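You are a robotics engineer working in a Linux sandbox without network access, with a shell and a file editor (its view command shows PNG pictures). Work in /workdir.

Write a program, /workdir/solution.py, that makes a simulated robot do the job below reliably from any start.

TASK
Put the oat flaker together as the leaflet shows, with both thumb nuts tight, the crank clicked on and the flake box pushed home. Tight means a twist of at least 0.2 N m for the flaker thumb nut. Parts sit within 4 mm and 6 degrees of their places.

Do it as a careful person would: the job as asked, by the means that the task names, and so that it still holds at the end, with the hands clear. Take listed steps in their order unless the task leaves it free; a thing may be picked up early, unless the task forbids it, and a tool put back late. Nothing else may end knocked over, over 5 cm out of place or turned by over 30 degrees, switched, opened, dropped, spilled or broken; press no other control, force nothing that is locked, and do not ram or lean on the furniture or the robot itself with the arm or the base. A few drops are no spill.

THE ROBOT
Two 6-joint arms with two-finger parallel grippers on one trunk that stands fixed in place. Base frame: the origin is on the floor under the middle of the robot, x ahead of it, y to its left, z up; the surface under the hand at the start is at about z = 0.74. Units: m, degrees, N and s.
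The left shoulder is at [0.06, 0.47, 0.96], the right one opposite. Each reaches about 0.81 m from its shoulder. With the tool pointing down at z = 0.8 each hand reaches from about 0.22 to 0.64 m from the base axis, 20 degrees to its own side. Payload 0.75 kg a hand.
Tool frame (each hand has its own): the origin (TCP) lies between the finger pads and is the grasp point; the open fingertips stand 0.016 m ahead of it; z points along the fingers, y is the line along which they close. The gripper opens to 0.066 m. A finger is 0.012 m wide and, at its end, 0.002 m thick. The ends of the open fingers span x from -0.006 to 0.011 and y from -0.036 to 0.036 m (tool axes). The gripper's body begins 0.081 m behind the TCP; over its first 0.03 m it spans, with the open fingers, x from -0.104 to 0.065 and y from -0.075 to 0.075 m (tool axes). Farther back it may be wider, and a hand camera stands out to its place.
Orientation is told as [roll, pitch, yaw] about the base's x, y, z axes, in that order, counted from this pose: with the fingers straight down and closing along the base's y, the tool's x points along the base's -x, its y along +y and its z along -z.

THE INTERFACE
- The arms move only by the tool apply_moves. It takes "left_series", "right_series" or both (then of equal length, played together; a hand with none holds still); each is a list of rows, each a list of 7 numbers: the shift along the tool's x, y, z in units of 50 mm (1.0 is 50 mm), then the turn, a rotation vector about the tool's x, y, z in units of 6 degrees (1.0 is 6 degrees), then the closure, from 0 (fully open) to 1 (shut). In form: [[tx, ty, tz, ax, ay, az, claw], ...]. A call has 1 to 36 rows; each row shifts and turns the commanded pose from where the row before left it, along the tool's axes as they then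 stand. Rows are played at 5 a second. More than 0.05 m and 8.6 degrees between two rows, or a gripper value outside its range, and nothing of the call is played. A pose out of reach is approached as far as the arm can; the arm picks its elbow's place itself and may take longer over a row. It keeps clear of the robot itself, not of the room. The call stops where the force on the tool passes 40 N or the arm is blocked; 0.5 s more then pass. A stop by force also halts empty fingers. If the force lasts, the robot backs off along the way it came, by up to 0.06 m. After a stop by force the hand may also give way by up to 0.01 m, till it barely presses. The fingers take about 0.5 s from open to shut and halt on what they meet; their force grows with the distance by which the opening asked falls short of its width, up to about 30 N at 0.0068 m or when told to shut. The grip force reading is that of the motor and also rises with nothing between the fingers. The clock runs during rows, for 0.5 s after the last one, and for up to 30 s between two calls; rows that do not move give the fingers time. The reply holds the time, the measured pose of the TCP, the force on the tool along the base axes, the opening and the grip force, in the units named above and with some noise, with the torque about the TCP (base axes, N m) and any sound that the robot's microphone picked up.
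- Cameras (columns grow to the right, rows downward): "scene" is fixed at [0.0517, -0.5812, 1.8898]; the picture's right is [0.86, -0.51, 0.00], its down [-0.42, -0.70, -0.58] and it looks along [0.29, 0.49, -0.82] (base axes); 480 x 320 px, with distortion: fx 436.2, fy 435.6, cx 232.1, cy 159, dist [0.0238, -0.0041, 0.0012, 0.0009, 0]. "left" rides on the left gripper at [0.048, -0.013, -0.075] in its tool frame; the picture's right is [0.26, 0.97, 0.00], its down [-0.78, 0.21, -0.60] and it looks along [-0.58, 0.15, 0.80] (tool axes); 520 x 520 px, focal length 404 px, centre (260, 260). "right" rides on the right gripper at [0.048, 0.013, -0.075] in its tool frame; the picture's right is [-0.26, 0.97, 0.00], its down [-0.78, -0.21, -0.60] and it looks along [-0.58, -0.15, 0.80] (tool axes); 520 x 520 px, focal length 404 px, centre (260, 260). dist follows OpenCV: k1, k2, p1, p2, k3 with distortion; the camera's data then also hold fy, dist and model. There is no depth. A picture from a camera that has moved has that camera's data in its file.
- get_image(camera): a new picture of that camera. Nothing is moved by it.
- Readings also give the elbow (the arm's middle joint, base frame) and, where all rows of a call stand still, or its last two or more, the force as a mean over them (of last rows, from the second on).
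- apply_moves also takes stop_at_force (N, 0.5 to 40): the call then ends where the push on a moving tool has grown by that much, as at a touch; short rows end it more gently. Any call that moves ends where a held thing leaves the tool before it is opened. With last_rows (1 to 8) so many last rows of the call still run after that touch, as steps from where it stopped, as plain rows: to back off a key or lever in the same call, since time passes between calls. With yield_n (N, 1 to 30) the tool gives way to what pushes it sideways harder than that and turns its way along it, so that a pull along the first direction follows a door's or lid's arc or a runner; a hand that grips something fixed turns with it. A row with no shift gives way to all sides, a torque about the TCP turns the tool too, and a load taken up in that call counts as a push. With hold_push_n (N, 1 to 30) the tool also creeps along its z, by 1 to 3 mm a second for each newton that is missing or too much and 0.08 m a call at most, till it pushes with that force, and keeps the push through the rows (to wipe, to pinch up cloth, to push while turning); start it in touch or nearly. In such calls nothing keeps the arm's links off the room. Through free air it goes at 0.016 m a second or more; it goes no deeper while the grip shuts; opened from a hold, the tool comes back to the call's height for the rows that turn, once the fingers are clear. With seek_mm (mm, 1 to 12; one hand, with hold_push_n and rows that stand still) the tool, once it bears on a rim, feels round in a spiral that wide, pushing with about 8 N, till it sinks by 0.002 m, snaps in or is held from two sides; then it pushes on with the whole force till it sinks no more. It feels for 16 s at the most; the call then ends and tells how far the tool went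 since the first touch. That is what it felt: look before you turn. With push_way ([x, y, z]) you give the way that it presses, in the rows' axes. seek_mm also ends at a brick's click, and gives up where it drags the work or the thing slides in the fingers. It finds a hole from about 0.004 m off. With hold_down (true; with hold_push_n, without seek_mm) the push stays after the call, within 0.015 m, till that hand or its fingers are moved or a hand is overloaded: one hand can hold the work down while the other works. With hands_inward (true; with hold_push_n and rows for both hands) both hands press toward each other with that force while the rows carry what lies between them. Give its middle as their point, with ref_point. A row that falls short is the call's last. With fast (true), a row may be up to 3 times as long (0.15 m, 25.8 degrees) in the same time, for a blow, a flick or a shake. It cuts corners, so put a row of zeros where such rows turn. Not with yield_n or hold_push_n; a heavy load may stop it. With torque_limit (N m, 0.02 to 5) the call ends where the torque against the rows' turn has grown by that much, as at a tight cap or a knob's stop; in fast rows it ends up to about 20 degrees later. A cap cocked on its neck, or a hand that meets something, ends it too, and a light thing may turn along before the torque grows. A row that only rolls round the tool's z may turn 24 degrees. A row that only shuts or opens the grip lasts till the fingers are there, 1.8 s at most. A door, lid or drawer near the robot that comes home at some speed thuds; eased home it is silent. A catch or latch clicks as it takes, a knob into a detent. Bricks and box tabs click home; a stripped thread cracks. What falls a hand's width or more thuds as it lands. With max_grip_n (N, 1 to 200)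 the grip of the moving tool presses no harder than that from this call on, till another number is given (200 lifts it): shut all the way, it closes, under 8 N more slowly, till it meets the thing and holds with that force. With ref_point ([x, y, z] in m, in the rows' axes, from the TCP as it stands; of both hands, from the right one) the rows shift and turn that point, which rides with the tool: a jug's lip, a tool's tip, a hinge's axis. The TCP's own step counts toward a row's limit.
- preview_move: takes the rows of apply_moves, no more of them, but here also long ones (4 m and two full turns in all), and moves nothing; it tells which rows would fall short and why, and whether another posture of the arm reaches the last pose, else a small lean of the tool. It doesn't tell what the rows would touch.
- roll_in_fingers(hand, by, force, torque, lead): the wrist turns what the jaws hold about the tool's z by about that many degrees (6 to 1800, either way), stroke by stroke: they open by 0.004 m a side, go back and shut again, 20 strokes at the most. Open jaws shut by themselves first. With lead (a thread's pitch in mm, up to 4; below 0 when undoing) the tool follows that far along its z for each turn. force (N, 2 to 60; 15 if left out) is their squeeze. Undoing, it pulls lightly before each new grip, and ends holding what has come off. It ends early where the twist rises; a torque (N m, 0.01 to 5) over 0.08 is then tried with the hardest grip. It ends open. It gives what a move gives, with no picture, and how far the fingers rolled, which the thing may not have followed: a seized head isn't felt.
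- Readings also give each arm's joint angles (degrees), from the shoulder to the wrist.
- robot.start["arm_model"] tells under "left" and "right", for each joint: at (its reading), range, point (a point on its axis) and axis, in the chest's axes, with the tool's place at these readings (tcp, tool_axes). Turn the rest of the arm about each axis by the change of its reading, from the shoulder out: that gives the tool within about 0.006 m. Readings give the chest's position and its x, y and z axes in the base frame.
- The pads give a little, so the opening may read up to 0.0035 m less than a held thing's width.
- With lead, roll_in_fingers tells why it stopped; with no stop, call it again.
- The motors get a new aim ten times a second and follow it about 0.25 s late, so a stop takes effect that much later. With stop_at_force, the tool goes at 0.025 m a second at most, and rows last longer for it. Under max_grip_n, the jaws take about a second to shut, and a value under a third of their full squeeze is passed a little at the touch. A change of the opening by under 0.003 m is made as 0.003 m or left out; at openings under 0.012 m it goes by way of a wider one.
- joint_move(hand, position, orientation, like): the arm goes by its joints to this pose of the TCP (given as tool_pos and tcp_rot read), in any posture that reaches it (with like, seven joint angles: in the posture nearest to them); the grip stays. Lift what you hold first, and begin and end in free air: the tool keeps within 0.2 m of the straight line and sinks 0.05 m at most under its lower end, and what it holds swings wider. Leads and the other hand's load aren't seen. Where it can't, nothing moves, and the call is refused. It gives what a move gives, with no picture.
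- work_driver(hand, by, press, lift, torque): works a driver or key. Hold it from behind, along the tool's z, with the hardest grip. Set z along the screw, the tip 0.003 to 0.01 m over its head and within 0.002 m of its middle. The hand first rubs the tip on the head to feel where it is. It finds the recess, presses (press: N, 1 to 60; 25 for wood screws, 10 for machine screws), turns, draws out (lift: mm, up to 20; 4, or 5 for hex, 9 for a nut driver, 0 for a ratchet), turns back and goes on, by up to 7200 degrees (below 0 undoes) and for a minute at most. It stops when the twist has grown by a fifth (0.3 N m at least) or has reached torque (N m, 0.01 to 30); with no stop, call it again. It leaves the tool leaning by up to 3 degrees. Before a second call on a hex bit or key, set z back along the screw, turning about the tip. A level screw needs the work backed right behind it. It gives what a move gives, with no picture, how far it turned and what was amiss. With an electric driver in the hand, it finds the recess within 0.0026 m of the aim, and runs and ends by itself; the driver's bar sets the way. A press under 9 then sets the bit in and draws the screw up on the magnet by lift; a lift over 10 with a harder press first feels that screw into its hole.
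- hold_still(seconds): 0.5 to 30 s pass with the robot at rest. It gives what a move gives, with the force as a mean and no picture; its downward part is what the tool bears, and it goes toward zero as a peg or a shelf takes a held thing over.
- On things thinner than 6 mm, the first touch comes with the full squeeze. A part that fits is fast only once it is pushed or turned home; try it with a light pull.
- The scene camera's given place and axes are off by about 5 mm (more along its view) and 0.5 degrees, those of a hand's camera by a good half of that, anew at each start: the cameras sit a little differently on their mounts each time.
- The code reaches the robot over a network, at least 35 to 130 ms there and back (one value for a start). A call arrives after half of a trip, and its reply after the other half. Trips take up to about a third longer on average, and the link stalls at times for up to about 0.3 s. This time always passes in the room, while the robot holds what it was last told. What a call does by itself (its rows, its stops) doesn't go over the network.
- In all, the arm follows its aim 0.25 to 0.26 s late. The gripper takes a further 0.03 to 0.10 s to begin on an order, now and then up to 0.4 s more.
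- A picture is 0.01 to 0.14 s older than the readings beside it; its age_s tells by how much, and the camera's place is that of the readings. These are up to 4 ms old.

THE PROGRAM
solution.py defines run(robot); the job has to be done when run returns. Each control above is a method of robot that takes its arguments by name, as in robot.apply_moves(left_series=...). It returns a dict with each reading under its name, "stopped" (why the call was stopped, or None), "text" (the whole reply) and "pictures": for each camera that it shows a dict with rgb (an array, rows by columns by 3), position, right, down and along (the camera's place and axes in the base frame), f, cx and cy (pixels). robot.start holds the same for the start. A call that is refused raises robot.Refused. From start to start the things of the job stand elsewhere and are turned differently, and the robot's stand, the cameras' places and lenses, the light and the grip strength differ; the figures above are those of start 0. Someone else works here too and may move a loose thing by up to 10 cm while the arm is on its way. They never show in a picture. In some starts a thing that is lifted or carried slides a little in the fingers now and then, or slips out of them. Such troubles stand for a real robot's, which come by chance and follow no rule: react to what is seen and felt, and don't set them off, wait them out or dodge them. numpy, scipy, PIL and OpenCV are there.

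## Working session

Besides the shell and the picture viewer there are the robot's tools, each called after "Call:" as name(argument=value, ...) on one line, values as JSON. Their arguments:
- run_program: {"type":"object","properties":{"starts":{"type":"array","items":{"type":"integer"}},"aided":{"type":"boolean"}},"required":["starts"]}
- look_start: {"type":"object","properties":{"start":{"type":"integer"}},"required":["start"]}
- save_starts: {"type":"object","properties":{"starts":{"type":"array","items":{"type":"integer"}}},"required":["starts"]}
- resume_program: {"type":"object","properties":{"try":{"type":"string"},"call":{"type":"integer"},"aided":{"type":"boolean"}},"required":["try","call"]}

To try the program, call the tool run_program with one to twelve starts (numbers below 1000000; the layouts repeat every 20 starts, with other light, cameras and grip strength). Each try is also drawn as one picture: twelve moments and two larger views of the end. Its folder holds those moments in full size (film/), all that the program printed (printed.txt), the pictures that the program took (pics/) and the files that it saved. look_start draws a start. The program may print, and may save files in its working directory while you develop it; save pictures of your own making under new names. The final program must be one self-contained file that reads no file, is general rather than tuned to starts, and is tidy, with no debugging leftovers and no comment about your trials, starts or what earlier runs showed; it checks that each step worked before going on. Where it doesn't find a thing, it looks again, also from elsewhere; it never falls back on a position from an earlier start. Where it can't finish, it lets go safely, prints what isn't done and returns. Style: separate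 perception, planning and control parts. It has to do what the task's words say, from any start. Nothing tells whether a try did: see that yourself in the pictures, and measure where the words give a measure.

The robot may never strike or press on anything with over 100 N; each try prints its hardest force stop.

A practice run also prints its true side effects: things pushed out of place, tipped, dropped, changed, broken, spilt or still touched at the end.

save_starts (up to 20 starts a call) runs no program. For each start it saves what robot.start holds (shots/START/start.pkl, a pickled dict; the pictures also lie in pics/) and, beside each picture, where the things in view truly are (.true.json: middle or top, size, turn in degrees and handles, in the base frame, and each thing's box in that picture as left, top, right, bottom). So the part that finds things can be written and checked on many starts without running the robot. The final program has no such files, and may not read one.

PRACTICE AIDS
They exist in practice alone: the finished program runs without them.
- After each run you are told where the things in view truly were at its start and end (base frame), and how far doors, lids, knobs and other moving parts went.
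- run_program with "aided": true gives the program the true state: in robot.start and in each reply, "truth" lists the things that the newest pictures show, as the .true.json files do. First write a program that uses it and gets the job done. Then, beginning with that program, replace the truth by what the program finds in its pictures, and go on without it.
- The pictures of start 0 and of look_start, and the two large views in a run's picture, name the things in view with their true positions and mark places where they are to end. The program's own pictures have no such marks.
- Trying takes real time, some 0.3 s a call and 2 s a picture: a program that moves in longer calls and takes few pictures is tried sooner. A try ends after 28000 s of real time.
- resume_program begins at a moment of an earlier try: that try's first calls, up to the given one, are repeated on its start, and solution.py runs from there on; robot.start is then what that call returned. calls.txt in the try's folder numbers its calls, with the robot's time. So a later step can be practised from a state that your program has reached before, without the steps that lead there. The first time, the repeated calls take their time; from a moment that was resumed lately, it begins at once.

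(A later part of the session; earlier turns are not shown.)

```bash
cd /workdir && cat src/i_job.py
```

```text
# ======================================================================================
# The job
# ======================================================================================

TRIES = 8
MOST_NUT_TURNS = 11
BRACE_POINT, HUB_BACK, KNOB_END = np.array([(-15.6, 46.1, 70), (0, -26, 0), (-71.5, 0, 27.7)]) * MM
WANTED_TWIST, LEAST_TWIST = 0.42, 0.34  # As read, in N m; the joints' friction accounts for up to 0.1 of it.


class Load:
    """A part in a hand, and the frame as that hand has to aim for it."""

    def __init__(self, step, plan, place, frame):
        self.arm, self.step, self.shape, self.plan, self.frame = plan.arm, step, step.kind.shape, plan, frame
        self.origin, self.way = place, frame[:3, :3] @ step.way
        self.held = inverse(self.arm.tool) @ place
        self.held[1, 3] = inverse(plan.grip.tool)[1, 3]

    @property
    def place(self):
        return self.arm.tool @ self.held

    def tool_at(self, distance):
        """The tool pose that brings the part this far before its seat."""
        return self.frame @ before_seat(self.step, distance) @ self.plan.twin @ inverse(self.held)

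    @property
    def distance(self):
        return (carry(self.frame, self.step.seat[:3, 3]) - self.place[:3, 3]) @ self.way

    @property
    def is_held(self):
        return self.arm.claw == 1 and self.arm.gap > 0.6 * MM and abs(self.arm.gap - self.plan.grip.width) < 4 * MM

    def check(self):
        if not self.is_held:
            raise Trouble(f"the {self.shape.name} is not in the fingers")

    def feel_way_in(self):
        """Works a part that has stalled off the rim of its fit. Tells whether it went on."""
        before = self.distance
        if self.way[2] < -0.5:
            self.arm.seek(self.way)
        else:
            self.arm.wriggle(self.tool_at(before - MM), self.way)
        return self.distance < before - 2 * MM

    def back_out(self):
        """Draws the part out of its fit, if it is in there."""
        clear = self.step.entry + 0.012
        if np.linalg.norm(self.place[:3, 3] - carry(self.frame, self.step.seat[:3, 3])) < clear:
            self.arm.glide(shifted(self.arm.tool, -self.way * (clear - self.distance)), 0.004, free=False)

    def sight(self, picture, others=()):
        """Measures anew how the part lies in the fingers."""
        self.check()
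        tool = self.arm.tool
        prior = firmness(spread((3, 0.5, 3), (1.5, 6, 1.5)), tool, carry(tool, PINCH) - self.place[:3, 3])
        sighting = picture.track(self.shape, self.place, prior, others)
        if sighting.quality > 0.3:
            self.held = inverse(tool) @ sighting.place
        print('  held', difference(self.held, inverse(self.plan.grip.tool)) / spread(1, 1), 'gap', self.arm.gap)  #DBG
        if np.linalg.norm(turn_vector(self.held @ self.plan.grip.tool)) > np.radians(14):
            raise Trouble(f"the {self.shape.name} has turned in the fingers")
        return sighting

    def tell(self, tag):  #DBG
        print(' ', tag, np.round(difference(inverse(self.frame) @ self.place, self.step.seat @ self.plan.twin) / spread(1, 1), 1), self.arm.force)  #DBG


class Job:
    """Takes the leaflet's steps in their order, checking each before the next."""

    def __init__(self, robot):
        self.arms = self.left, self.right = Arm(robot, "left"), Arm(robot, "right")
        self.robot, self.bench = robot, Bench(self.arms)
        self.load, self.rest, self.part_at_frame = None, None, False

    @property
    def clicked(self):
        return any(arm.heard_snap for arm in self.arms)

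    def assemble(self):
        self.persist(lambda again: self.bench.find_mounts())
        self.persist(lambda again: self.set_up_frame())
        for step in LEAFLET:
            self.persist(lambda again: self.fit(step, again))

    def persist(self, action):
        """Does something, and after a mishap clears the hands and does it again."""
        for attempt in range(TRIES):
            try:
                if attempt:
                    self.clear_hands()
                return action(attempt > 0)
            except (Trouble, self.robot.Refused, np.linalg.LinAlgError) as trouble:
                print(f"Mishap: {trouble}.")
                reason = str(trouble)
        raise Trouble(reason)

    def clear_hands(self):
        """Puts back what a hand still holds and takes both hands away from the work."""
        load = self.load
        if load and load.step.kind is CRANK and self.clicked:
            load = None
        if load and load.is_held:
            load.back_out()
            self.set_down(min((self.rest @ twin for twin in load.step.kind.twins),
                              key=lambda place: np.linalg.norm(difference(place, load.origin)[3:])))
        elif load:
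            self.bench.note_dropped(load.step.kind, carry(load.place, load.shape.middle))
        self.load = None
        for arm in self.arms:
            if arm.claw > 0 and arm.tool[2, 3] < self.bench.safe_height - 0.02:
                arm.relax()
                arm.let_go()
            arm.open()
        for arm in sorted(self.arms, key=lambda each: -each.tool[2, 3]):
            self.bench.park(arm)

    def set_up_frame(self):
        """Finds the frame, calibrates the arms on it and draws it to where both hands reach it."""
        bench = self.bench
        arm = bench.find_frame()
        bench.map_table(arm, bench.study_frame(arm, FRAME_VIEWS))
        spot = work_spot(bench.frame, bench.table, [each.chain.shoulder for each in self.arms])
        for _ in range(3):
            if np.linalg.norm(spot[:3, 3] - bench.frame[:3, 3]) > 0.02:
                self.pull_frame(arm, shifted(bench.frame, spot[:3, 3] - bench.frame[:3, 3]))
        bench.study_frame(arm, FRAME_VIEWS[1:4])
        bench.study_frame(bench.other(arm), FRAME_VIEWS)

    def pull_frame(self, arm, spot):
        """Takes the frame by a cheek, slides it toward a spot and looks where it has got to."""
        bench = self.bench
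        grip = plan_pull(arm, bench.frame, spot)
        print('pull', bench.frame[:3, 3] * 1000, spot[:3, 3] * 1000, grip.tool[:3, 3] * 1000, grip.tool[:3, 2])  #DBG
        shift = spot[:3, 3] - bench.frame[:3, 3]
        arm.travel(withdrawn(bench.frame @ grip.tool, 0.06), bench.safe_height, spot @ grip.tool)
        hold = bench.sight_frame(arm.look()) @ grip.tool
        arm.open(opening(grip))
        arm.glide(hold, 0.012)
        arm.settle(hold, 2 * MM, tries=2)
        arm.shut()
        if abs(arm.gap - grip.width) < 4 * MM:
            bench.frame, bench.stand = shifted(bench.frame, arm.drag(shift) * (1, 1, 0)), bench.stand + 1
        arm.let_go(22 * MM)
        bench.sight_frame(arm.look(), prior=FRAME_PUSHED)

    def fit(self, step, again):
        """Puts the part of a step in its place. After a mishap it goes on from where the part has got to."""
        bench, kind, arm = self.bench, step.kind, None
        if again and not bench.frame_is_near(bench.arm_for(kind)):
            self.set_up_frame()
        slack = step.entry if kind is CRANK else step.free if kind in (NUT, BOX) else 0.0
        if not self.part_at_frame or bench.inspect(step, slack, None) is None:
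            caught = bench.find_on_frame(step) if self.part_at_frame else None
            if not (caught and is_within(step, inverse(bench.frame) @ caught.place, slack)):
                arm = self.set_in(self.pick(step, caught))
        if kind is NUT:
            arm = self.screw_down(step)
        elif kind is BOX:
            arm = self.push_home(step)
        elif kind is CRANK and not self.clicked:
            arm = self.press_hub(step)
        place = bench.inspect(step, 0.0, arm)
        if place is None:
            raise Trouble(f"the {kind.shape.name} is not in its place")
        bench.note_fitted(kind.shape, place if kind is CRANK else step.seat)
        self.part_at_frame = False

    def pick(self, step, askew):
        """Lifts the part of a step off the table, laying it anew first if need be, or off the frame if askew there."""
        bench, kind = self.bench, step.kind
        for _ in range(4):
            part = askew or bench.find(kind)
            self.rest = self.rest if askew else part.place
            plan = self.plan_for(step, part)
            self.grasp(step, part, plan, -bench.frame[:3, :3] @ step.way if askew else EZ)
            if plan.rest is None:
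                return self.load
            self.set_down(plan.rest)
            askew = None
        raise Trouble(f"the {kind.shape.name} does not come to lie handily")

    def plan_for(self, step, part):
        """The plan for a part, by the preferred hand if that can take it."""
        bench, first = self.bench, self.bench.arm_for(step.kind)
        for arm in first, bench.other(first):
            handling = Handling(arm, step, bench.around(part), bench.frame, bench.fitted)
            plan = handling.plan(part.place, bench.spots_for(part))
            if plan is not NO_PLAN:
                _a = part.place @ plan.grip.tool; _b = (bench.frame @ step.seat @ plan.twin if plan.rest is None else plan.rest) @ plan.grip.tool; print(f'plan {step.kind.shape.name} cost {plan.cost:.0f} width {plan.grip.width * 1000:.0f} gap {plan.gap * 1000:.0f} pick z', _a[:3, 2], f'x{heading(_a[:3, 0]):.0f} m{arm.margin(_a):.0f} put z', _b[:3, 2], f'x{heading(_b[:3, 0]):.0f} m{arm.margin(_b):.0f}', '' if plan.rest is None else f'RELAY {np.round(plan.rest[:3, 3] * 1000)} {heading(plan.rest[:, 0]):.0f}')  #DBG
                return plan
        raise Trouble(f"no way to hold the {step.kind.shape.name} was found")

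    def grasp(self, step, part, plan, way_out):
        """Closes in on a part, looking twice on the way, grips it and draws it clear."""
        bench, arm, place = self.bench, plan.arm, part.place
        bench.park(bench.other(arm))
        arm.open(plan.gap)
        arm.travel(withdrawn(place @ plan.grip.tool, 0.07), bench.safe_height, place @ plan.grip.tool)
        place = bench.follow_part(arm.look(), part, place, 5)
        arm.glide(withdrawn(place @ plan.grip.tool, 0.035), 0.008)
        place = bench.follow_part(arm.look(), part, place, 2)
        arm.approach(place @ plan.grip.tool)
        print('  at grip', difference(arm.tool, place @ plan.grip.tool) / spread(1, 1))  #DBG
        arm.shut()
        bench.forget(part)
        self.load = Load(step, plan, place, bench.frame)
        self.left.heard_snap = self.right.heard_snap = False
        self.load.check()
        arm.glide(shifted(arm.tool, 0.05 * way_out), 0.01)
        self.load.sight(arm.look())

    def set_down(self, place):
        """Lowers the held part until its lowest point is where it would rest in this place, and lets go."""
        load, tool = self.load, place @ self.load.plan.grip.tool
        wanted, lowest = (carry(where, load.shape.corners)[:, 2].min() for where in (place, tool @ load.held))
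        tool = shifted(tool, (wanted - lowest) * EZ)
        load.arm.travel(shifted(tool, 0.03 * EZ), self.bench.safe_height + 0.04, tool)
        load.arm.glide(tool, 0.004, free=False)
        self.bench.loose.insert(0, Loose(load.step.kind, place, 0.0))
        self.load, self.part_at_frame = None, False
        load.arm.let_go()

    def set_in(self, load):
        """Brings a part into its fit and lets go of it. Gives the arm."""
        self.part_at_frame = True
        self.bring(load)
        self.insert(load)
        if load.step.kind is CRANK and load.arm is self.right:
            self.click_on(load.place[:3, 3])
        self.load = None
        load.arm.let_go()
        return load.arm

    def bring(self, load):
        """Carries a part to the frame, with the other hand's camera posted to watch."""
        bench, arm = self.bench, load.arm
        goal = shifted(load.tool_at(0), load.frame[:3, :3] @ load.step.wait)
        hands = [(hand(FULL_GAP), tool) for tool in (goal, load.tool_at(0), raised(goal, bench.safe_height + 0.03))]
        bench.watch(bench.other(arm), carry(load.frame, load.step.seat[:3, 3]), hands)
        hanging = goal[2, 3] - carry(goal @ load.held, load.shape.corners)[:, 2].min()
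        arm.travel(goal, bench.safe_height + hanging - 0.02, load.tool_at(load.step.free))

    def gauge(self, load, doubt):
        """Measures with both hands' cameras where the frame stands to the held part. Tells whether it could."""
        bench, arm, pairs = self.bench, load.arm, []
        picture = arm.look()
        part = load.sight(picture, [(bench.flaker, load.frame)])
        pairs.append((part, picture.track(bench.flaker, load.frame, FRAME_DOUBT, [(load.shape, load.place)])))
        picture = bench.other(arm).look()
        fingers = Shape(hand_solids(arm.gap))
        frame = picture.track(bench.flaker, load.frame, FRAME_DOUBT, [(load.shape, load.place), (fingers, arm.tool)])
        seen = frame.place @ inverse(load.frame)
        others = [(bench.flaker, frame.place), (fingers, seen @ arm.tool)]
        pairs.append((picture.track(load.shape, seen @ load.place, firmness(doubt), others), frame))
        pairs = [(part, frame) for part, frame in pairs if part.quality > 0.3 and shows_frame(frame)]
        if pairs:
            step = joint_step(pairs, inverse(load.frame) @ load.place, firmness(doubt))
            load.frame = load.place @ inverse(nudged(load.place, step)) @ load.frame
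        load.tell('gauged' if pairs else 'UNSEEN')  #DBG
        return bool(pairs)

    def line_up(self, load):
        """Centres a held part just before its fit."""
        arm, hover = load.arm, load.step.entry + 6 * MM
        if not self.gauge(load, spread(3, 1)):
            raise Trouble(f"the {load.shape.name} could not be seen at the frame")
        arm.glide(load.tool_at(hover + 2 * MM), 0.006)
        self.gauge(load, spread(1, 0.4))
        arm.settle(load.tool_at(hover), 0.7 * MM, load.held[:3, 3], load.way, tries=4)
        load.tell('lined up')  #DBG

    def advance(self, load, distance):
        """Moves a part along its way in, till it stalls or is this far before its seat. Tells whether it got there."""
        before = np.inf
        while distance + 0.5 * MM < load.distance < before - 0.7 * MM:
            before = load.distance
            load.arm.glide(load.tool_at(max(before - 7 * MM, distance - 1.5 * MM)), 0.002, free=False)
            load.tell('advance')  #DBG
        return load.distance < distance + 2.5 * MM

    def insert(self, load):
        """Moves a held part in till it may be let go; where it jams, it is drawn back and lined up anew."""
        arm, step = load.arm, load.step
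        for _ in range(5):
            self.line_up(load)
            while not self.advance(load, step.free) and load.feel_way_in():
                load.sight(arm.look(), [(self.bench.flaker, load.frame)])
                load.tell('sought')  #DBG
            self.gauge(load, spread(1.5, 0.5))
            if load.distance < step.free + 3 * MM:
                return
            load.back_out()
        raise Trouble(f"the {load.shape.name} does not go in")

    def set_against(self, arm, point, way, far, near, hiding=()):
        """Brings the shut fingertips from far to near before a point of the flaker. Gives the pose that touches it."""
        bench = self.bench
        touch = plan_touch(arm, bench.frame, point, way, [(bench.flaker, bench.frame)])
        print('touch', touch[:3, 2])  #DBG
        arm.travel(bench.frame @ shifted(touch, -way * far), bench.safe_height, bench.frame @ touch)
        sighting = arm.look().track(bench.flaker, bench.frame, FRAME_DOUBT, hiding)
        frame = sighting.place if shows_frame(sighting) else bench.frame
        arm.shut()
        arm.glide(frame @ shifted(touch, -way * near), 0.004, free=False)
        return frame @ touch

    def click_on(self, hub):
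        """Presses on the crank with the right hand until it snaps, while the left one holds the frame against it."""
        left, right, way = self.left, self.right, self.bench.frame[:3, 1]
        if self.clicked:
            return
        self.set_against(left, BRACE_POINT, -EY, 13 * MM, -2 * MM)
        bracing, pressing, start = left.joints, right.joints, right.tool[:3, 3]
        for force in np.arange(4, 27, 2):
            left.bear(bracing, -max(3, force - 4) * way, carry(left.tool, FINGERTIP))
            right.bear(pressing, force * way, hub)
            print('  press', force, left.force, right.force, (right.tool[:3, 3] - start) * 1000)  #DBG
            if self.clicked or np.linalg.norm(right.tool[:3, 3] - start) > 0.015:
                break
        for share in (0.5, 0):
            right.bear(pressing, share * force * way, hub)
            left.bear(bracing, -share * force * way, carry(left.tool, FINGERTIP))
        right.relax()
        left.let_go()

    def press_hub(self, step):
        """Presses a crank that hangs loose on its axle with the fingertips. Gives the arm."""
        touch = self.set_against(self.right, carry(step.seat, HUB_BACK), EY, step.entry + 12 * MM, 0.0)
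        self.click_on(carry(touch, FINGERTIP))
        self.right.let_go()
        if not self.clicked:
            raise Trouble("the crank does not click on")
        return self.right

    def push_home(self, step):
        """Pushes the flake box in by its knob. Gives the arm."""
        arm, way = self.bench.arm_for(step.kind), self.bench.frame[:3, 0]
        box = step.kind.shape, self.bench.frame @ before_seat(step, step.free)
        touch = self.set_against(arm, carry(step.seat, KNOB_END), EX, step.free + 27 * MM, step.free + 12 * MM, [box])
        arm.shove(shifted(touch, 7 * MM * way), way, 6)
        arm.relax()
        arm.let_go()
        return arm

    def screw_down(self, step):
        """Runs a nut down its stud, stroke by stroke, and tightens it. Gives the arm."""
        bench, height, bears = self.bench, step.free, False
        nut = carry(bench.frame, step.seat[:3, 3] + height * EZ)
        arm, tilt, swing = plan_strokes(self.arms, nut)
        print('strokes', arm.side, tilt, swing)  #DBG
        bench.park(bench.other(arm))
        arm.open(NUT_OPENING)
        arm.travel(withdrawn(stroke_pose(arm, nut, tilt, swing), 0.03), bench.safe_height)
        for stroke in range(MOST_NUT_TURNS * 180 // swing):
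            if bears or stroke < 2 or stroke % 4 == 0:
                nut, height = bench.sight_nut(arm.look(), step, height)
                print('  nut', stroke, round(height * 1000, 1), arm.force)  #DBG
            poses = [stroke_pose(arm, nut, tilt, angle) for angle in np.linspace(swing, -swing, 2 + swing // 4)]
            if not stroke:
                arm.glide(poses[0], 0.006)
            arm.settle(poses[0], 1.5 * MM, PINCH, tries=2)
            arm.shut()
            if not bears or height > 4 * MM:
                bears = not arm.follow([arm.joints_for(tool) for tool in poses[1:]], free=False, torque_limit=0.2)
            elif self.tighten(arm, nut):
                arm.open(NUT_OPENING)
                arm.relax()
                arm.glide(withdrawn(arm.tool, 0.05), 0.01)
                arm.open()
                return arm
            else:
                bears = False
            arm.open(NUT_OPENING)
            if bears:
                arm.jump(arm.aim)
            reached = min(range(len(poses)), key=lambda at: np.linalg.norm(difference(poses[at], arm.tool)[3:]))
            arm.follow([arm.joints_for(tool) for tool in poses[reached::-1]])
        raise Trouble("a thumb nut does not get tight")

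    def tighten(self, arm, nut):
        """Turns a seated nut on by small steps until the twist is well over what is asked. Tells whether it got so."""
        start, most = arm.tool, 0.0
        for angle in np.arange(2.5, 41, 2.5):
            swing = pose(None, nut) @ flat_pose(0, 0, 0, -angle) @ pose(None, -nut)
            arm.play([arm.joints_for(swing @ start) - arm.lags.mean(0)])
            most = max(most, (arm.moment + np.cross(arm.tool[:3, 3] - nut, arm.force))[2])
            print('  twist', angle, round(most, 2), arm.moment, arm.force)  #DBG
            if most > WANTED_TWIST:
                break
        return most > LEAST_TWIST


def run(robot):
    """Does the job, or as much of it as can be done, and leaves the hands empty and clear."""
    job = Job(robot)
    try:
        job.assemble()
        print("The oat flaker is put together.")
    except Trouble as trouble:
        missing = [step.kind.shape.name for step in LEAFLET[len(job.bench.fitted):]]
        print(f"Gave up, as {trouble}. Not fitted: {', '.join(missing)}.")
    try:
        job.persist(lambda again: job.clear_hands())
    except Trouble as trouble:
        print(f"The hands could not be taken clear, as {trouble}.")
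```

```bash
cd /workdir && cat src/f_planning.py && cat src/d_chain.py
```

```text
# ======================================================================================
# Planning
# ======================================================================================

class Trouble(Exception):
    """A step did not work out."""


def raised(tool, height):
    return shifted(tool, EZ * max(0.0, height - tool[2, 3]))


def straight_path(chain, start, end, shares):
    """Joint positions at some shares of the way from start to end on which the TCP goes straight."""
    path, (first, last) = [], (chain.tool(joints)[:3, 3] for joints in (start, end))
    for share in shares:
        joints = start + share * (end - start)
        for _ in range(2):
            point = chain.tool(joints)[:3, 3]
            miss = first + share * (last - first) - point
            joints[:3] += np.linalg.lstsq(chain.jacobian(joints, point)[:3, :3], miss, rcond=0.02)[0]
        path.append(joints)
    return path


def level_path(arm, start, end, height):
    """Joint positions from start to end on which the tool stays above a height."""
    count = 2 + int(np.abs(np.degrees(end - start) / (3.5, 4, 5, 8, 7, 7)).max())
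    path = np.linspace(start, end, count + 1)[1:]
    for joints in path[:-1]:
        lifted = arm.joints_for(arm.chain.drawn_in(raised(arm.chain.tool(joints), height), 8))
        joints[:3] = lifted[:3]
    return list(path)


def fewest_joints(motion, wish):
    """A joint step for a small correction. Each joint that moves lands a little off, so few are used."""
    scatter = np.linalg.norm(motion, axis=0) * np.radians((0.06, 0.15, 0.15, 0.12, 0.15, 0.12))
    best = np.inf, None
    for count in range(1, 7):
        for used in map(list, itertools.combinations(range(6), count)):
            step = np.zeros(6)
            step[used] = np.linalg.lstsq(motion[:, used], wish, rcond=1e-2)[0]
            cost = ((motion @ step - wish) ** 2).sum() + 0.5 * (scatter[used] ** 2).sum()
            best = min(best, (cost, step), key=lambda entry: entry[0])
    return best[1]


def viewpoint(arm, point, distance, yaw, tilt, lowest, bodies=()):
    """A reachable tool pose, turned about as wished, from which the camera looks at a point."""
    options = []
    for more_yaw, more_tilt, farther in itertools.product(range(-60, 61, 15), range(-20, 31, 10), (0, 0.04, 0.1, 0.2)):
        rotation = leaning(yaw + more_yaw, tilt + more_tilt)
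        tool = pose(rotation, point - rotation @ carry(arm.eye.mount, EZ * (distance + farther)))
        options.append((abs(more_yaw) + 1.5 * abs(more_tilt) + 400 * farther, tool))
    for _, tool in sorted(options, key=lambda option: option[0]):
        if tool[2, 3] > lowest and tool[0, 3] > 0.2 and arm.margin(tool) > 3:
            if clearance(hand(FULL_GAP), tool, bodies) > 0.028:
                return tool
    raise Trouble(f"the {arm.side} camera cannot be brought to look at {np.round(point, 2)}")


NEAREST = 0.425  # Nearer to the trunk than this, the frame would leave no room to slide the box in.
LEFTWARD = 0.035 * EY  # The left hand can lean less toward its farthest seat than the right one, so it is favoured.


def work_spot(frame, table, shoulders):
    """Where to slide the frame, over bare table, so that both arms reach it well."""
    footprint = np.array(list(itertools.product(np.linspace(-0.076, 0.06, 24), np.linspace(-0.09, 0.09, 30))))
    footprint = footprint @ frame[:2, :2].T + frame[:2, 3]
    options = []
    for way in np.radians(np.arange(95, 266, 5)):
        for length in np.arange(0, 0.25, 0.004):
            shift = length * np.array([np.cos(way), np.sin(way)])
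            covered = (np.abs((footprint + shift - frame[:2, 3]) @ frame[:2, :2]) < (0.08, 0.094)).all(1)
            if length and (frame[0, 3] + shift[0] < NEAREST or not (covered | table.is_bare(footprint + shift)).all()):
                break
            reach = max(np.linalg.norm(frame[:2, 3] + shift - shoulder[:2]) for shoulder in shoulders + LEFTWARD)
            options.append((max(reach, 0.55) + 0.03 * length, *shift))
    return shifted(frame, (*min(options)[1:], 0))


# A plan with a rest lays the part anew in that pose; one without brings it to its seat, turned by the twin.
Plan = namedtuple("Plan", "cost arm grip twin rest gap", defaults=[None, None, SAME, None, FULL_GAP])
NO_PLAN = Plan(300)
RELAYING_COST, AWKWARD = 70, 190
BACK_OFF = 0.045
MOST_LEVERAGE = 0.505  # Beyond this the shoulder's motor cannot raise a steel roller.


@cache
def hand(gap):
    return Shape(hand_solids(gap))


def opening(grip, room=22 * MM):
    return min(FULL_GAP, grip.width + room)


def withdrawn(tool, distance=BACK_OFF):
    return shifted(tool, -distance * tool[:3, 2])


def strain(arm, *tools):
    """A cost that grows as any of some neighbouring tool poses nears the arm's limits."""
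    margin = arm.margin(*tools)
    return max(0.0, 10 - margin) ** 2 / 2 + 10 * (arm.bend_for(tools[0]) < 0) if margin > -2 else np.inf


def burden(arm, kind, tool):
    """A cost that grows as the arm has to stretch out to lift a heavy part."""
    joints = arm.chain.solve(tool)
    if joints is None or kind not in (SHORT_ROLLER, LONG_ROLLER):
        return 0.0
    return 4 * max(0.0, 22 - (MOST_LEVERAGE - arm.chain.leverage(joints)) / MM)


def crowding(room):
    """A cost that grows as the hand comes close to other things."""
    return 3 * max(0.0, 5 - room / MM) ** 2


def slant(tool):
    """A cost that grows as the tool leans from pointing down."""
    lean = angle_between(tool[:3, 2], -EZ)
    return 0.3 * lean + max(0.0, lean - 35) ** 2 / 10


def before_seat(step, distance):
    return shifted(step.seat, -step.way * distance)


def crowding_at(tool, gap, floor, *groups):
    """A cost that grows as the hand comes close to the floor or to any group of bodies."""
    rooms = [clearance(hand(gap), tool, bodies) for bodies in groups]
    return sum(map(crowding, [*rooms, carry(tool, hand(gap).corners)[:, 2].min() - floor + 2 * MM]))


def cheapest(plans, worked_out, best=NO_PLAN):
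    """The best of some plans once each is worked out in full, which is slow and only adds to its cost."""
    for plan in sorted(plans, key=lambda each: each.cost):
        if plan.cost < best.cost:
            best = min(best, worked_out(plan), key=lambda each: each.cost)
    return best


def remembering(work):
    """Makes a slow function of a pose answer at once for a pose that it has met before."""
    known = {}

    def answer(place, *more):
        key = tuple(place.round(5).flat)
        if key not in known:
            known[key] = work(place, *more)
        return known[key]

    return answer


class Handling:
    """Works out how an arm can move the part of a step, among other things around it and those already fitted."""

    def __init__(self, arm, step, around, frame, fitted):
        self.arm, self.step, self.kind, self.frame, self.floor = arm, step, step.kind, frame, frame[2, 3]
        self.around, self.fitted = [*around, TRUNK], [(shape, frame @ seat) for shape, seat in fitted]
        self.passage, self.seating = remembering(self.passage), remembering(self.seating)
        self.transfer, self.righting = remembering(self.transfer), remembering(self.righting)

    def plan(self, place, spots):
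        """The best way to go on with a part. If it is awkward to handle where it lies, it is first moved as it lies."""
        best = self.righting(place, spots)
        print('  direct', self.arm.side, round(self.transfer(place).cost), 'righting', round(best.cost))  #DBG
        if best.cost < AWKWARD:
            return best
        return self.relaying(place, spots, lambda grip: [place[:3, :3]],
                             lambda rest: self.righting(rest, []).cost, best)

    def righting(self, place, spots):
        """The best way to bring a part to its seat or first stand it upright; one on its head is first laid down."""
        if place[2, 2] < -0.5 and self.kind.handholds:
            return self.relaying(place, spots, lambda grip: [about(grip.tool[:3, 1], angle) for angle in (85, -85)],
                                 lambda rest: 0.0, NO_PLAN)
        return self.relaying(place, spots, lambda grip: [np.eye(3)], lambda rest: self.transfer(rest).cost,
                             self.transfer(place))

    def reaching(self, tool):
        return slant(tool) + strain(self.arm, tool, withdrawn(tool)) + burden(self.arm, self.kind, tool)

    def passage(self, tool, grip):
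        """The cost and the gap with which the fingers best pass between a part and its neighbours."""
        gaps = [(cost, opening(grip, room * MM)) for cost, room in ((0, 22), (8, 14), (20, 9))]
        return min((cost + 0.5 * crowding_at(tool, gap, self.floor, self.around), gap) for cost, gap in gaps)

    def seating(self, tool, grip):
        return crowding_at(tool, opening(grip, 8 * MM), self.floor, [(FRAME, self.frame), TRUNK], self.fitted)

    def transfer(self, place):
        """The grip that suits both picking a part up and bringing it to its seat."""
        step, plans = self.step, []
        put, wait = self.frame @ before_seat(step, step.free), self.frame @ shifted(step.seat, step.wait)
        for grip in self.kind.grips:
            cost = grip.cost + self.reaching(place @ grip.tool)
            for twin in self.kind.twins if cost < NO_PLAN.cost else ():
                tool = put @ twin @ grip.tool
                if tool[2, 2] < -0.45:
                    more = slant(tool) + strain(self.arm, tool, wait @ twin @ grip.tool) + 8 * tool[0, 0]
                    plans.append(Plan(cost + more, self.arm, grip, twin))

        def worked_out(plan):
            more, gap = self.passage(place @ plan.grip.tool, plan.grip)
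            more += self.seating(put @ plan.twin @ plan.grip.tool, plan.grip)
            return plan._replace(cost=plan.cost + more, gap=gap)

        return cheapest(plans, worked_out)

    def rests(self, spots, tips):
        """Poses in which to set a part down on some spots, tipped in one of some ways."""
        shape = self.kind.shape
        for spot, tip, yaw in itertools.product(spots, tips, range(-180, 180, 30)):
            rotation = about(EZ, yaw) @ tip
            x, y, _ = spot - rotation @ shape.middle
            yield pose(rotation, (x, y, self.floor + 3.5 * MM - (shape.corners @ rotation[2]).min()))

    def relaying(self, place, spots, tips, onward, best):
        """A way to set a part down anew, given the tips for a grip and the cost from there on; or the best so far."""
        plans = []
        for grip in [*self.kind.grips, *self.kind.handholds]:
            tool = place @ grip.tool
            cost = RELAYING_COST + self.reaching(tool)
            if cost < best.cost and abs(tool[2, 1]) < 0.3:
                plans += [Plan(cost + self.reaching(rest @ grip.tool), self.arm, grip, rest=rest)
                          for rest in self.rests(spots or [carry(place, self.kind.shape.middle)], tips(grip))]

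        def worked_out(plan):
            more, gap = self.passage(place @ plan.grip.tool, plan.grip)
            more += self.passage(plan.rest @ plan.grip.tool, plan.grip)[0]
            more += crowding(clearance(self.kind.shape, plan.rest, self.around) - 5 * MM)
            if plan.cost + more < best.cost:
                more += onward(plan.rest)
            return plan._replace(cost=plan.cost + more, gap=gap)

        return cheapest(plans, worked_out, best)


def is_within(step, place, distance):
    """Whether a part's place on the frame is in line with its seat and at most this far before it."""
    miss = min((difference(place, step.seat @ twin) for twin in step.kind.twins), key=np.linalg.norm)
    aside = miss[:3] - np.clip(miss[:3] @ step.way, -distance, 0) * step.way
    if step.kind is CRANK:
        miss[4] = 0
    return np.linalg.norm(aside) < 3.7 * MM and np.linalg.norm(miss[3:]) < np.radians(5)


NUT_OPENING = 37 * MM


def stroke_pose(arm, nut, tilt, swing):
    """The tool on a nut's head, leaning away from the shoulder and then swung about the stud."""
    rotation = leaning(heading(nut - arm.chain.shoulder) + swing, tilt)
    return pose(rotation, nut + 21.5 * MM * EZ - rotation @ (PINCH + 1.5 * MM * EZ))


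def plan_strokes(arms, nut):
    """The arm, its tilt and its swing to either side that turn a nut farthest in one stroke."""
    options = [(swing - 0.3 * tilt, arm, tilt, swing)
               for arm, tilt, swing in itertools.product(arms, range(0, 41, 5), range(30, 91, 5))
               if arm.margin(*(stroke_pose(arm, nut, tilt, angle) for angle in (0, -swing, swing))) > 4]
    if not options:
        raise Trouble("a thumb nut is out of reach")
    return max(options, key=lambda option: option[0] - max(0, option[2] - 30))[1:]


def plan_touch(arm, frame, point, way, bodies):
    """A tool pose on the frame in which the shut fingertips push a point, pointing as nearly as they can that way."""
    options = []
    for yaw, tilt in itertools.product(range(-90, 91, 15), range(30, 71, 5)):
        tool = pose(leaning(yaw, tilt), point - leaning(yaw, tilt) @ FINGERTIP)
        near, far = (frame @ shifted(tool, -way * distance) for distance in (8 * MM, 0.06))
        cost = angle_between(tool[:3, 2], way) + strain(arm, near, far)
        if cost < 120:
            cost += crowding(clearance(hand(0), near, bodies)) + crowding(clearance(hand(0), far, [TRUNK]))
            options.append((cost, tool))
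    if not options:
        raise Trouble("the flaker is out of reach")
    return min(options, key=lambda option: option[0])[1]


def plan_pull(arm, frame, spot):
    """A grip on the front edge of the cheek that leads on the way to the spot."""
    side = -1 if heading(frame[:, 3] - spot[:, 3]) + 5 * heading(frame[:, 0]) > 0 else 1
    options = []
    for grip in grips((-34, 37 * side, 42), 0, 18.1, (0,), range(45, 66, 5), best_tilt=55):
        tools = withdrawn(frame @ grip.tool, 0.06), frame @ grip.tool, spot @ grip.tool
        room = clearance(hand(opening(grip)), grip.tool, [(FRAME, SAME)])
        options.append((grip.cost + strain(arm, *tools) + crowding(room), grip))
    cost, grip = min(options, key=lambda option: option[0])
    if cost == np.inf:
        raise Trouble("the frame is out of reach")
    return grip
# ======================================================================================
# Kinematics
# ======================================================================================

class Chain:
    """An arm of waist, shoulder, elbow and a roll-pitch-roll wrist. Angles are in radians."""

    MOVING = [0, 1, 3, 4, 5, 6]
    AXES = (EZ, EY, EY, EX, EY, EX)
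    TOOL_AXES = np.array([-EZ, EY, EX]).T

    def __init__(self, model, chest):
        self.offsets = np.zeros(6)
        self.shoulder, elbow, wrist, tcp = np.array([*model["point"][1::2], model["tcp"]]) + chest
        self.lengths = np.linalg.norm([elbow - self.shoulder, wrist - elbow, tcp - wrist], axis=1)
        axes = Rotation.from_matrix(np.transpose(model["tool_axes"])).as_matrix()
        outward = unit((wrist - self.shoulder) * (1, 1, 0))
        upper, lower = (np.arctan2(-link[2], link @ outward) for link in (elbow - self.shoulder, wrist - elbow))
        joints = self.with_wrist(np.radians(heading(outward)), upper, lower - upper, axes, np.sign(model["at"][5]))
        self.signs = np.sign((self.jacobian(joints, tcp)[3:].T * np.array(model["axis"])[self.MOVING]).sum(1))
        self.modelled = joints
        self.zero = joints - self.signs * np.radians(model["at"])[self.MOVING]
        self.low, self.high = np.sort([self.from_readings(ends) for ends in np.transpose(model["range"])], axis=0)

    def corrected(self, errors):
        """The same arm with six joint offsets and a shift of its base."""
        chain = copy.copy(self)
        chain.offsets, chain.shoulder = errors[:6], self.shoulder + errors[6:]
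        return chain

    def from_readings(self, degrees):
        return self.zero + self.signs * np.radians(degrees)[self.MOVING]

    def to_readings(self, joints):
        return np.insert(np.degrees((joints - self.zero) * self.signs), 2, 0.0).tolist()

    def links(self, joints):
        """The frame that follows each joint, and last the tool's."""
        rotation, position, frames = np.eye(3), self.shoulder, []
        upper_arm, forearm, gripper = self.lengths
        for axis, angle, length in zip(self.AXES, joints + self.offsets, (0, upper_arm, forearm, 0, 0, gripper)):
            rotation = rotation @ turn(axis * angle)
            frames.append(pose(rotation, position))
            position = position + rotation[:, 0] * length
        return frames + [pose(rotation @ self.TOOL_AXES, position)]

    def tool(self, joints):
        return self.links(joints)[-1]

    def jacobian(self, joints, point):
        frames = np.array(self.links(joints)[:6])
        axes = np.einsum("nij,nj->ni", frames[:, :3, :3], self.AXES)
        return np.c_[np.cross(axes, point - frames[:, :3, 3]), axes].T

    def solve(self, tool, bend=1):
        """Joints for a tool pose, with the wrist bent down (1) or up (-1); None if out of reach."""
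        upper_arm, forearm, gripper = self.lengths
        x, y, z = tool[:3, 3] - gripper * tool[:3, 2] - self.shoulder
        cosine = (x * x + y * y + z * z - upper_arm ** 2 - forearm ** 2) / (2 * upper_arm * forearm)
        if abs(cosine) >= 1:
            return None
        waist, elbow = np.arctan2(y, x), np.arccos(cosine)
        shoulder = np.arctan2(-z, np.hypot(x, y)) - np.arctan2(forearm * np.sin(elbow), upper_arm + forearm * cosine)
        return self.with_wrist(waist, shoulder, elbow, tool, bend) - self.offsets

    def with_wrist(self, waist, shoulder, elbow, tool, bend):
        wrist = (turn(EZ * waist) @ turn(EY * (shoulder + elbow))).T @ tool[:3, :3] @ self.TOOL_AXES.T
        return np.array([waist, shoulder, elbow, np.arctan2(bend * wrist[1, 0], -bend * wrist[2, 0]),
                         bend * np.arccos(np.clip(wrist[0, 0], -1, 1)),
                         np.arctan2(bend * wrist[0, 1], bend * wrist[0, 2])])

    def beside(self, joints, near):
        """The joints with the wrist unwound toward some others, as far as its stops allow."""
        step = joints - near
        step[3], spin = (np.array([step[3], step[3] + step[5]]) + np.pi) % (2 * np.pi) - np.pi
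        step[5] = spin - step[3]
        return np.clip(near + step, self.low + np.radians(1), self.high - np.radians(1))

    def leverage(self, joints):
        """How far out from the shoulder the weight of the arm and its load hangs."""
        return np.mean([np.linalg.norm(link[:2, 3] - self.shoulder[:2]) for link in self.links(joints)[2::2]])

    def drawn_in(self, tool, elbow=22):
        """The pose, moved level as far as it takes to keep the elbow bent by so many degrees, but not folded up."""
        upper_arm, forearm, gripper = self.lengths
        x, y, z = tool[:3, 3] - gripper * tool[:3, 2] - self.shoulder
        room = upper_arm ** 2 + forearm ** 2 + 2 * upper_arm * forearm * np.cos(np.radians(elbow)) - z * z
        radius = np.hypot(x, y)
        return shifted(tool, np.array([x, y, 0]) * (np.clip(radius, 0.1, np.sqrt(max(room, 0.01))) / radius - 1))

    def polished(self, joints, tool):
        """Coarsely read joints, made to agree with a finely read tool pose."""
        weights = 1 / spread(0.1, 0.03)
        motion = self.jacobian(joints, tool[:3, 3]) * weights[:, None]
        miss = difference(tool, self.tool(joints)) * weights
        return joints + np.linalg.solve(motion.T @ motion + np.eye(6) / np.radians(1) ** 2, motion.T @ miss)

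    def margin(self, joints):
        """Degrees left before a stop, a straight or folded elbow, or a wrist that is straight or bent up and aside."""
        if joints is None:
            return -np.inf
        _, _, elbow, roll, pitch, _ = np.degrees(joints)
        room = np.degrees(np.minimum(joints - self.low, self.high - joints)).min()
        return min(room, (elbow - 20) / 2, 162 - elbow, abs(pitch) - 10, 100 - abs(roll) if pitch < 0 else room)
```

```bash
cd /workdir && cat src/h_bench.py
```

```text
# ======================================================================================
# Keeping track of the bench
# ======================================================================================

TABLE_HEIGHT = 0.74
# Yaw, tilt and distance of the looks at the frame by which an arm is calibrated.
FRAME_VIEWS = [(30, 0, 0.3), (75, -20, 0.26), (50, 20, 0.32), (0, -25, 0.26), (-35, 5, 0.3), (10, 20, 0.34)]
# Where the cameras are pointed to cover the table; the search for parts takes in both sides.
FRAME_SEARCH = [(0.5, 0.05), (0.5, -0.05), (0.5, 0.2), (0.5, -0.2), (0.38, 0.05), (0.62, -0.05)]
PART_SEARCH = [(0.52, 0.27), (0.45, 0.42), (0.42, 0.2), (0.64, 0.2), (0.62, 0.42), (0.56, 0.04), (0.45, 0.58)]
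FRAME_DOUBT = firmness(spread((4, 4, 3), (0.6, 0.6, 1.5)), pivot=0.1 * EZ)
FRAME_PUSHED = firmness(spread((12, 12, 3), (0.7, 0.7, 8)))


class Loose(NamedTuple):
    """A part that is not fitted yet, as last seen."""
    kind: Kind
    place: np.ndarray
    merit: float
    eye: np.ndarray = np.zeros(3)  # Where it was seen from.
    sure: bool = False  # Whether a look from elsewhere has borne it out.

    @property
    def middle(self):
        return carry(self.place, self.kind.shape.middle)


def on_table(points):
    return (points[..., 0] > 0.15) & (points[..., 0] < 0.8) & (np.abs(points[..., 1]) < 0.75)


def shows_frame(sighting):
    return sighting.quality > 0.35 and sighting.support > 40


def shows_frame_well(sighting):
    return sighting.quality > 0.45 and sighting.support > 80


def apart(part, other):
    return np.linalg.norm(part.middle - other.middle)


def confirms(part, earlier):
    """Whether a part shows at the same spot from elsewhere, as a drawing of it on the leaflet would not."""
    return (part.kind is earlier.kind and apart(part, earlier) < 7 * MM
            and (earlier.sure or np.linalg.norm(part.eye - earlier.eye) > 0.04))


def rules_out(other, part):
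    """Whether a part cannot be where it seemed to be, since another stands there or would have hidden it."""
    eye, point = carry(inverse(other.place), [part.eye, part.middle])
    depths, _ = other.kind.shape.cast(eye, unit(point - eye)[None])
    return apart(part, other) < 0.024 or depths[0] < np.linalg.norm(point - eye)


class Bench:
    """What is known of the things on the table, and the looks that keep it up to date."""

    def __init__(self, arms):
        self.arms = self.left, self.right = arms
        self.frame, self.table, self.readings, self.stand = None, None, [], 0
        self.flaker, self.fitted, self.loose, self.found, self.dropped = FRAME, [], [], [], set()

    @property
    def missing(self):
        """The kinds of parts that are still to be fitted, by their shapes."""
        return {step.kind.shape: step.kind for step in LEAFLET[len(self.fitted):]}

    def note_fitted(self, shape, seat):
        self.fitted.append((shape, seat))
        self.flaker = joined([(FRAME, SAME), *self.fitted], "flaker")
        self.loose = [part for part in self.loose if part.kind.shape in self.missing]

    def arm_for(self, kind):
        return self.left if kind.side == "left" else self.right

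    def other(self, arm):
        return self.right if arm is self.left else self.left

    @property
    def safe_height(self):
        return TABLE_HEIGHT + self.flaker.corners[:, 2].max() + 0.06

    @property
    def floor(self):
        """The height at which loose parts rest, on a tray or about as well on the table."""
        return self.frame[2, 3] + 3 * MM

    def park(self, arm):
        rest = pose(leaning(0, 0), (0.33, 0.9 * arm.chain.shoulder[1], self.safe_height + 0.04))
        if np.linalg.norm(arm.tool[:3, 3] - rest[:3, 3]) > 0.08:
            arm.travel(rest, self.safe_height)

    def look_at(self, arm, point, distance, yaw=0.0, tilt=0.0):
        """A picture of a point; the yaw counts outward from the direction in which the arm reaches for it."""
        yaw = yaw * np.sign(arm.chain.shoulder[1]) + heading(point - arm.chain.shoulder)
        arm.travel(viewpoint(arm, point, distance, yaw, tilt, self.safe_height), self.safe_height)
        return arm.look()

    def watch(self, arm, point, bodies):
        """Posts a camera low beside the work, clear of the given bodies."""
        tool = viewpoint(arm, point, 0.27, heading(point - arm.chain.shoulder), 25, TABLE_HEIGHT + 0.14, bodies)
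        arm.travel(tool, self.safe_height)

    def find_mounts(self):
        """Finds how each camera sits on its hand, from pictures of the fingers before three backgrounds."""
        for arm in self.arms:
            shots = [arm.robot.start["pictures"][arm.side]]
            arm.travel(pose(leaning(0, 0), (0.4, 0.7 * arm.chain.shoulder[1], 1.03)), self.safe_height)
            shots.append(arm.look().shot)
            self.park(arm)
            arm.eye.find_mount(shots + [arm.look().shot], arm.gap)

    def find_frame(self):
        """Looks about for the frame; gives the arm that saw it."""
        stances = [flat_pose(0, 0, TABLE_HEIGHT, yaw) for yaw in range(-72, 73, 12)]
        for x, y in FRAME_SEARCH:
            arm = self.left if y > 0 else self.right
            self.park(self.other(arm))
            picture = self.look_at(arm, np.array([x, y, TABLE_HEIGHT + 0.05]), 0.38, 35, -5)
            spots = picture.patches(self.flaker, TABLE_HEIGHT + self.flaker.middle[2], on_table)
            found = picture.search(self.flaker, spots, stances, firmness(spread((50, 50, 20), (4, 4, 10))))
            if found and shows_frame_well(found[0]):
                self.frame, self.stand = found[0].place, self.stand + 1
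                return arm
        raise Trouble("the frame was not found")

    def study_frame(self, arm, views):
        """Sights the frame from several sides and calibrates the arm on it; gives the joints and pictures."""
        self.park(self.other(arm))
        taken = []
        for yaw, tilt, distance in views:
            picture = self.look_at(arm, carry(self.frame, (0, 0, 0.06)), distance, yaw, tilt)
            taken.append((arm.joints, picture.shot))
            known = sum(reading.arm is arm for reading in self.readings)
            sighting = picture.track(self.flaker, self.frame, firmness(spread(20, 4) if known < 3 else spread(10, 2)))
            if shows_frame_well(sighting):
                self.readings.append(Reading(arm, arm.joints, picture.camera, sighting, self.stand))
                chains, places = calibrate(self.arms, self.readings, TABLE_HEIGHT)
                self.frame = places[self.stand]
                for each in self.arms:
                    each.chain = chains[each]
        return taken

    def map_table(self, arm, taken):
        """Maps the bare table around the frame, from pictures already taken and two more of what lies before it."""
        for yaw in (20, 70):
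            shot = self.look_at(arm, carry(self.frame, (-0.14, -0.4 * self.frame[1, 3], 0)), 0.4, yaw, -30).shot
            taken.append((arm.joints, shot))
        pictures = [arm.eye.picture(shot, arm.chain.tool(joints), FULL_GAP) for joints, shot in taken]
        self.table = TableMap(pictures, FRAME, self.frame)

    def note_frame(self, place):
        self.frame = flat_pose(*carry(place, 0.1 * EZ)[:2], self.frame[2, 3], heading(place[:, 0]))

    def sight_frame(self, picture, prior=FRAME_DOUBT):
        """The frame's pose as this picture has it, which also makes up for what is left of the arm's errors."""
        sighting = picture.track(self.flaker, self.frame, prior)
        if not shows_frame(sighting):
            raise Trouble("the frame is not where it was")
        self.note_frame(sighting.place)
        return sighting.place

    def frame_is_near(self, arm):
        """Whether the frame still stands about where it stood."""
        self.park(self.other(arm))
        picture = self.look_at(arm, carry(self.frame, (0, 0, 0.08)), 0.3, 20)
        sighting = picture.track(self.flaker, self.frame, FRAME_PUSHED)
        if sighting.quality > 0.42:
            self.note_frame(sighting.place)
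        return sighting.quality > 0.42

    def sight_part(self, picture, shape, guesses, doubt, others=()):
        """Sightings of a part that lies near one of some places on the frame and of the frame, if both show."""
        hiding = [(shape, self.frame @ guesses[0])] if len(guesses) == 1 else []
        frame = picture.track(self.flaker, self.frame, FRAME_DOUBT, [*hiding, *others])
        if not shows_frame(frame):
            return None
        others, prior = [(self.flaker, frame.place), *others], firmness(doubt)
        guesses = sorted((frame.place @ guess for guess in guesses),
                         key=lambda guess: -picture.slide(shape, guess, prior, others, 8)[0])
        part = max((picture.track(shape, guess, prior, others) for guess in guesses[:3]), key=merit)
        if part.quality > 0.35 and part.support > 20 and picture.colour_lead(shape, part.place, others) > -0.05:
            self.note_frame(frame.place)
            return part, frame
        return None

    def sight_nut(self, picture, step, height):
        """Where a nut is that was about this high over its seat, and how high it is now."""
        pair = self.sight_part(picture, NUT.shape, [before_seat(step, height)], spread((1, 1, 2), 0.5))
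        if not pair:
            raise Trouble("the thumb nut is not seen on its stud")
        nut, frame = (sighting.place for sighting in pair)
        return nut[:3, 3], (inverse(frame) @ nut - step.seat)[2, 3]

    def inspect(self, step, distance, at_hand):
        """A part's place on the frame, if it is in line with its seat and at most this far before it; else None.

        A hand that has just left the part looks from where it is. What seems amiss gets a look from elsewhere.
        """
        kind, arm = step.kind, at_hand or self.arm_for(step.kind)
        guesses = [before_seat(step, each) @ twin for each in np.unique(np.linspace(0, distance, 3))
                   for twin in (kind.twins if kind is CRANK else [SAME])]
        for yaw in (None, 0, 40) if at_hand else (0, 40):
            if yaw is None:
                views = [(arm.look(), ()), (self.other(arm).look(), [(hand(FULL_GAP), arm.tool)])]
            else:
                self.park(self.other(arm))
                views = [(self.look_at(arm, carry(self.frame @ step.seat, kind.shape.middle), 0.22, yaw, 10), ())]
            pairs = [self.sight_part(picture, kind.shape, guesses, spread(4, 5), others) for picture, others in views]
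            pairs = [pair for pair in pairs if pair]
            if pairs:
                first = inverse(pairs[0][1].place) @ pairs[0][0].place
                guess = min(guesses, key=lambda each: np.linalg.norm(difference(each, first) / spread(1, 1)))
                miss = joint_step(pairs, guess, firmness(spread(4, 5)))
                place = inverse(self.frame) @ nudged(self.frame @ guess, miss)
                print('inspect', kind.shape.name, yaw, np.round(difference(place, guess) / spread(1, 1), 1), np.round(difference(guess, step.seat) / spread(1, 1)))  #DBG
                if is_within(step, place, distance):
                    return place
        return None

    def resting(self, kind, shift, yaw):
        """The prior for a loose part within so many mm and degrees: flat on its floor, unless it may have tumbled."""
        rise, tilt = (4, 5) if kind.shape in self.dropped else (2.2, 0.5)
        return firmness(spread((shift, shift, rise), (tilt, tilt, yaw)))

    def survey(self, picture, kinds):
        """Notes the loose parts that a picture shows. Gives them, followed by the doubtful matches."""
        flaker, found, doubtful = [(self.flaker, self.frame)], [], []
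        covered = picture.silhouette(flaker)

        def allowed(points):
            return on_table(points) & (sample(covered, picture.pixels(points)) == 0)

        for kind in kinds:
            ways = tumbles(kind, self.floor) if kind.shape in self.dropped else [lies(kind, self.floor)]
            spots = picture.patches(kind.shape, carry(ways[0][0], kind.shape.middle)[2], allowed)
            anywhere = self.resting(kind, 50, 10)
            sightings = [match for way in ways for match in picture.search(kind.shape, spots, way, anywhere, flaker)]
            for part in [part for part in self.loose if part.kind is kind]:
                sightings.append(picture.track(kind.shape, part.place, self.resting(kind, 5, 5), flaker))
                if sightings[-1].quality < 0.4 and picture.shown_share(kind.shape, part.place, flaker) > 0.7:
                    self.forget(part)
            for sighting in [each for each in sightings if on_table(each.place[:3, 3])]:
                part = Loose(kind, sighting.place, merit(sighting), picture.camera[:3, 3])
                if picture.convinces(kind, sighting, anywhere, flaker):
                    sure = sighting.quality > 0.5 and any(confirms(part, earlier) for earlier in self.loose)
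                    found.append(part._replace(sure=sure))
                elif sighting.quality > 0.45:
                    doubtful.append(part)
        self.take_in(found)
        print('loose', [(p.kind.shape.name, np.round(p.place[:3, 3] * 1000).astype(int).tolist()) for p in self.loose if any(p is f for f in found)])  #DBG
        return [part for part in self.loose if any(part is new for new in found)] + [*filter(self.vacant, doubtful)]

    def take_in(self, found):
        """Adds parts to those that are known. Of two that rule each other out, the better match stays."""
        known = [old for old in self.loose if all(new.kind is not old.kind or apart(new, old) > 0.024 for new in found)]
        self.loose = []
        for part in sorted(found + known, key=lambda each: -each.merit):
            if self.vacant(part):
                self.loose.append(part)

    def vacant(self, part):
        return not any(rules_out(other, part) for other in self.loose)

    def look_around(self, arm, spot):
        """Close pictures of a spot from three sides."""
        pictures, bodies = [], [*self.around(None), TRUNK]
        self.park(self.other(arm))
        for yaw in heading(spot - arm.chain.shoulder) + np.array([-50, 0, 50]):
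            arm.travel(viewpoint(arm, spot, 0.21, yaw, 5, TABLE_HEIGHT + 0.09, bodies), self.safe_height)
            pictures.append(arm.look())
        return pictures

    def examine(self, pictures, kind, spots, ways):
        """The part that suits all the pictures best, lying in one of some ways near some spots; None if none does."""
        shape, flaker = kind.shape, [(self.flaker, self.frame)]
        guesses = [match.place for picture, way in itertools.product(pictures, ways)
                   for match in picture.search(shape, spots, way, self.resting(kind, 50, 10), flaker)[:len(spots)]]
        trials = [[picture.track(shape, guess, firmness(spread(2, 1)), flaker) for picture in pictures]
                  for guess in guesses if self.has_room(shape, guess)]
        trials = [sightings for sightings in trials if np.median([each.quality for each in sightings]) > 0.37]
        if not trials:
            return None
        sightings = max(trials, key=lambda each: sum(map(merit, each)))
        best, picture = max(zip(sightings, pictures), key=lambda pair: merit(pair[0]))
        print('examined', shape.name, len(guesses), len(trials), [f'{s.quality:.2f} {s.support:.0f}' for s in sightings], best.place[:3, 3] * 1000, best.place[2, :3], round(picture.colour_lead(shape, best.place, flaker), 2))  #DBG
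        if best.support < 20 or picture.colour_lead(shape, best.place, flaker) < -0.05:
            return None
        return Loose(kind, best.place, merit(best), picture.camera[:3, 3], True)

    def has_room(self, shape, place):
        """Whether a shape could be in a place without reaching into the flaker."""
        inside = self.flaker.distance(carry(inverse(self.frame) @ place, [shape.middle])) < 0
        return not inside and clearance(shape, place, [(self.flaker, self.frame)]) > -5 * MM

    def find_on_frame(self, step):
        """Looks for the part of a step on the frame, where it may have been caught askew or have fallen over."""
        kind, seat = step.kind, self.frame @ step.seat
        self.dropped.add(kind.shape)
        spot = carry(seat, kind.shape.middle) + 0.01 * EZ
        pictures = self.look_around(self.arm_for(kind), spot)
        spots = pictures[1].patches(kind.shape, spot[2], lambda at: np.linalg.norm(at - spot, axis=-1) < 0.11, 3)
        ways = [skews(seat, rise * MM) for rise in (4, 16, 28)] + tumbles(kind, seat[2, 3] + 5 * MM)
        return self.examine(pictures, kind, [spot, *spots], ways)

    def find(self, kind):
        """Looks for a loose part, first where it was last seen and then all over the table, from two sides."""
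        first = 1 if kind.side == "left" else -1
        last = [part.middle[:2] for part in self.loose if part.kind is kind]
        spots = [(x, y * side) for side in (first, -first) for x, y in PART_SEARCH]
        if last:
            spots = last + sorted(spots, key=lambda spot: np.linalg.norm(spot - last[0]))
        for yaw, (x, y) in itertools.product((15, -45), spots):
            part = self.find_near(kind, x, y, yaw)
            if part:
                self.take_in([part])
                self.found.append(part)
                return part
        self.dropped.add(kind.shape)
        raise Trouble(f"the {kind.shape.name} was not found")

    def find_near(self, kind, x, y, yaw):
        """Looks for a loose part around a spot, and makes sure of what shows there by looking from elsewhere."""
        for more_yaw, distance in ((0, 0.34), (-30, 0.27), (20, 0.3)):
            arm = self.arm_for(kind) if abs(y) < 0.1 else self.left if y > 0 else self.right
            kinds = [each for each in self.missing.values() if each is kind or each.side == arm.side]
            self.park(self.other(arm))
            picture = self.look_at(arm, np.array([max(x, 0.3), y, TABLE_HEIGHT + 0.02]), distance, yaw + more_yaw, -10)
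            part = next((each for each in self.survey(picture, kinds) if each.kind is kind), None)
            if part is None:
                break
            x, y, _ = part.middle
            if part.sure and kind.shape in self.dropped and kind.falls:
                pictures = self.look_around(arm, part.middle)
                self.forget(part)
                part = self.examine(pictures, kind, [part.middle], tumbles(kind, self.floor))
            if part and part.sure:
                return part
        return None

    def follow_part(self, picture, part, place, doubt):
        """Where a picture shows a loose part that was within some millimetres and degrees of a place."""
        sighting = picture.track(part.kind.shape, place, self.resting(part.kind, doubt, doubt), self.around(part))
        if sighting.quality < 0.35:
            raise Trouble(f"the {part.kind.shape.name} is no longer where it was")
        return sighting.place

    def note_dropped(self, kind, point):
        """Has the search for a part begin under where it was lost, and allow for its having fallen over."""
        self.dropped.add(kind.shape)
        self.loose.insert(0, Loose(kind, shifted(lies(kind, self.floor)[0], point * (1, 1, 0)), 0.0))

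    def spots_for(self, part):
        """Spots where parts about as large have stood level, so that there is flat room for this one."""
        return [other.middle for other in self.found
                if other.kind.shape.radius > 0.7 * part.kind.shape.radius and other.place[2, 2] > 0.999]

    def forget(self, part):
        self.loose = [other for other in self.loose if other is not part]

    def around(self, part):
        """The bodies that a hand must keep clear of at a loose part."""
        others = [(other.kind.shape, other.place) for other in self.loose if other is not part]
        return [(self.flaker, self.frame), *others]
```

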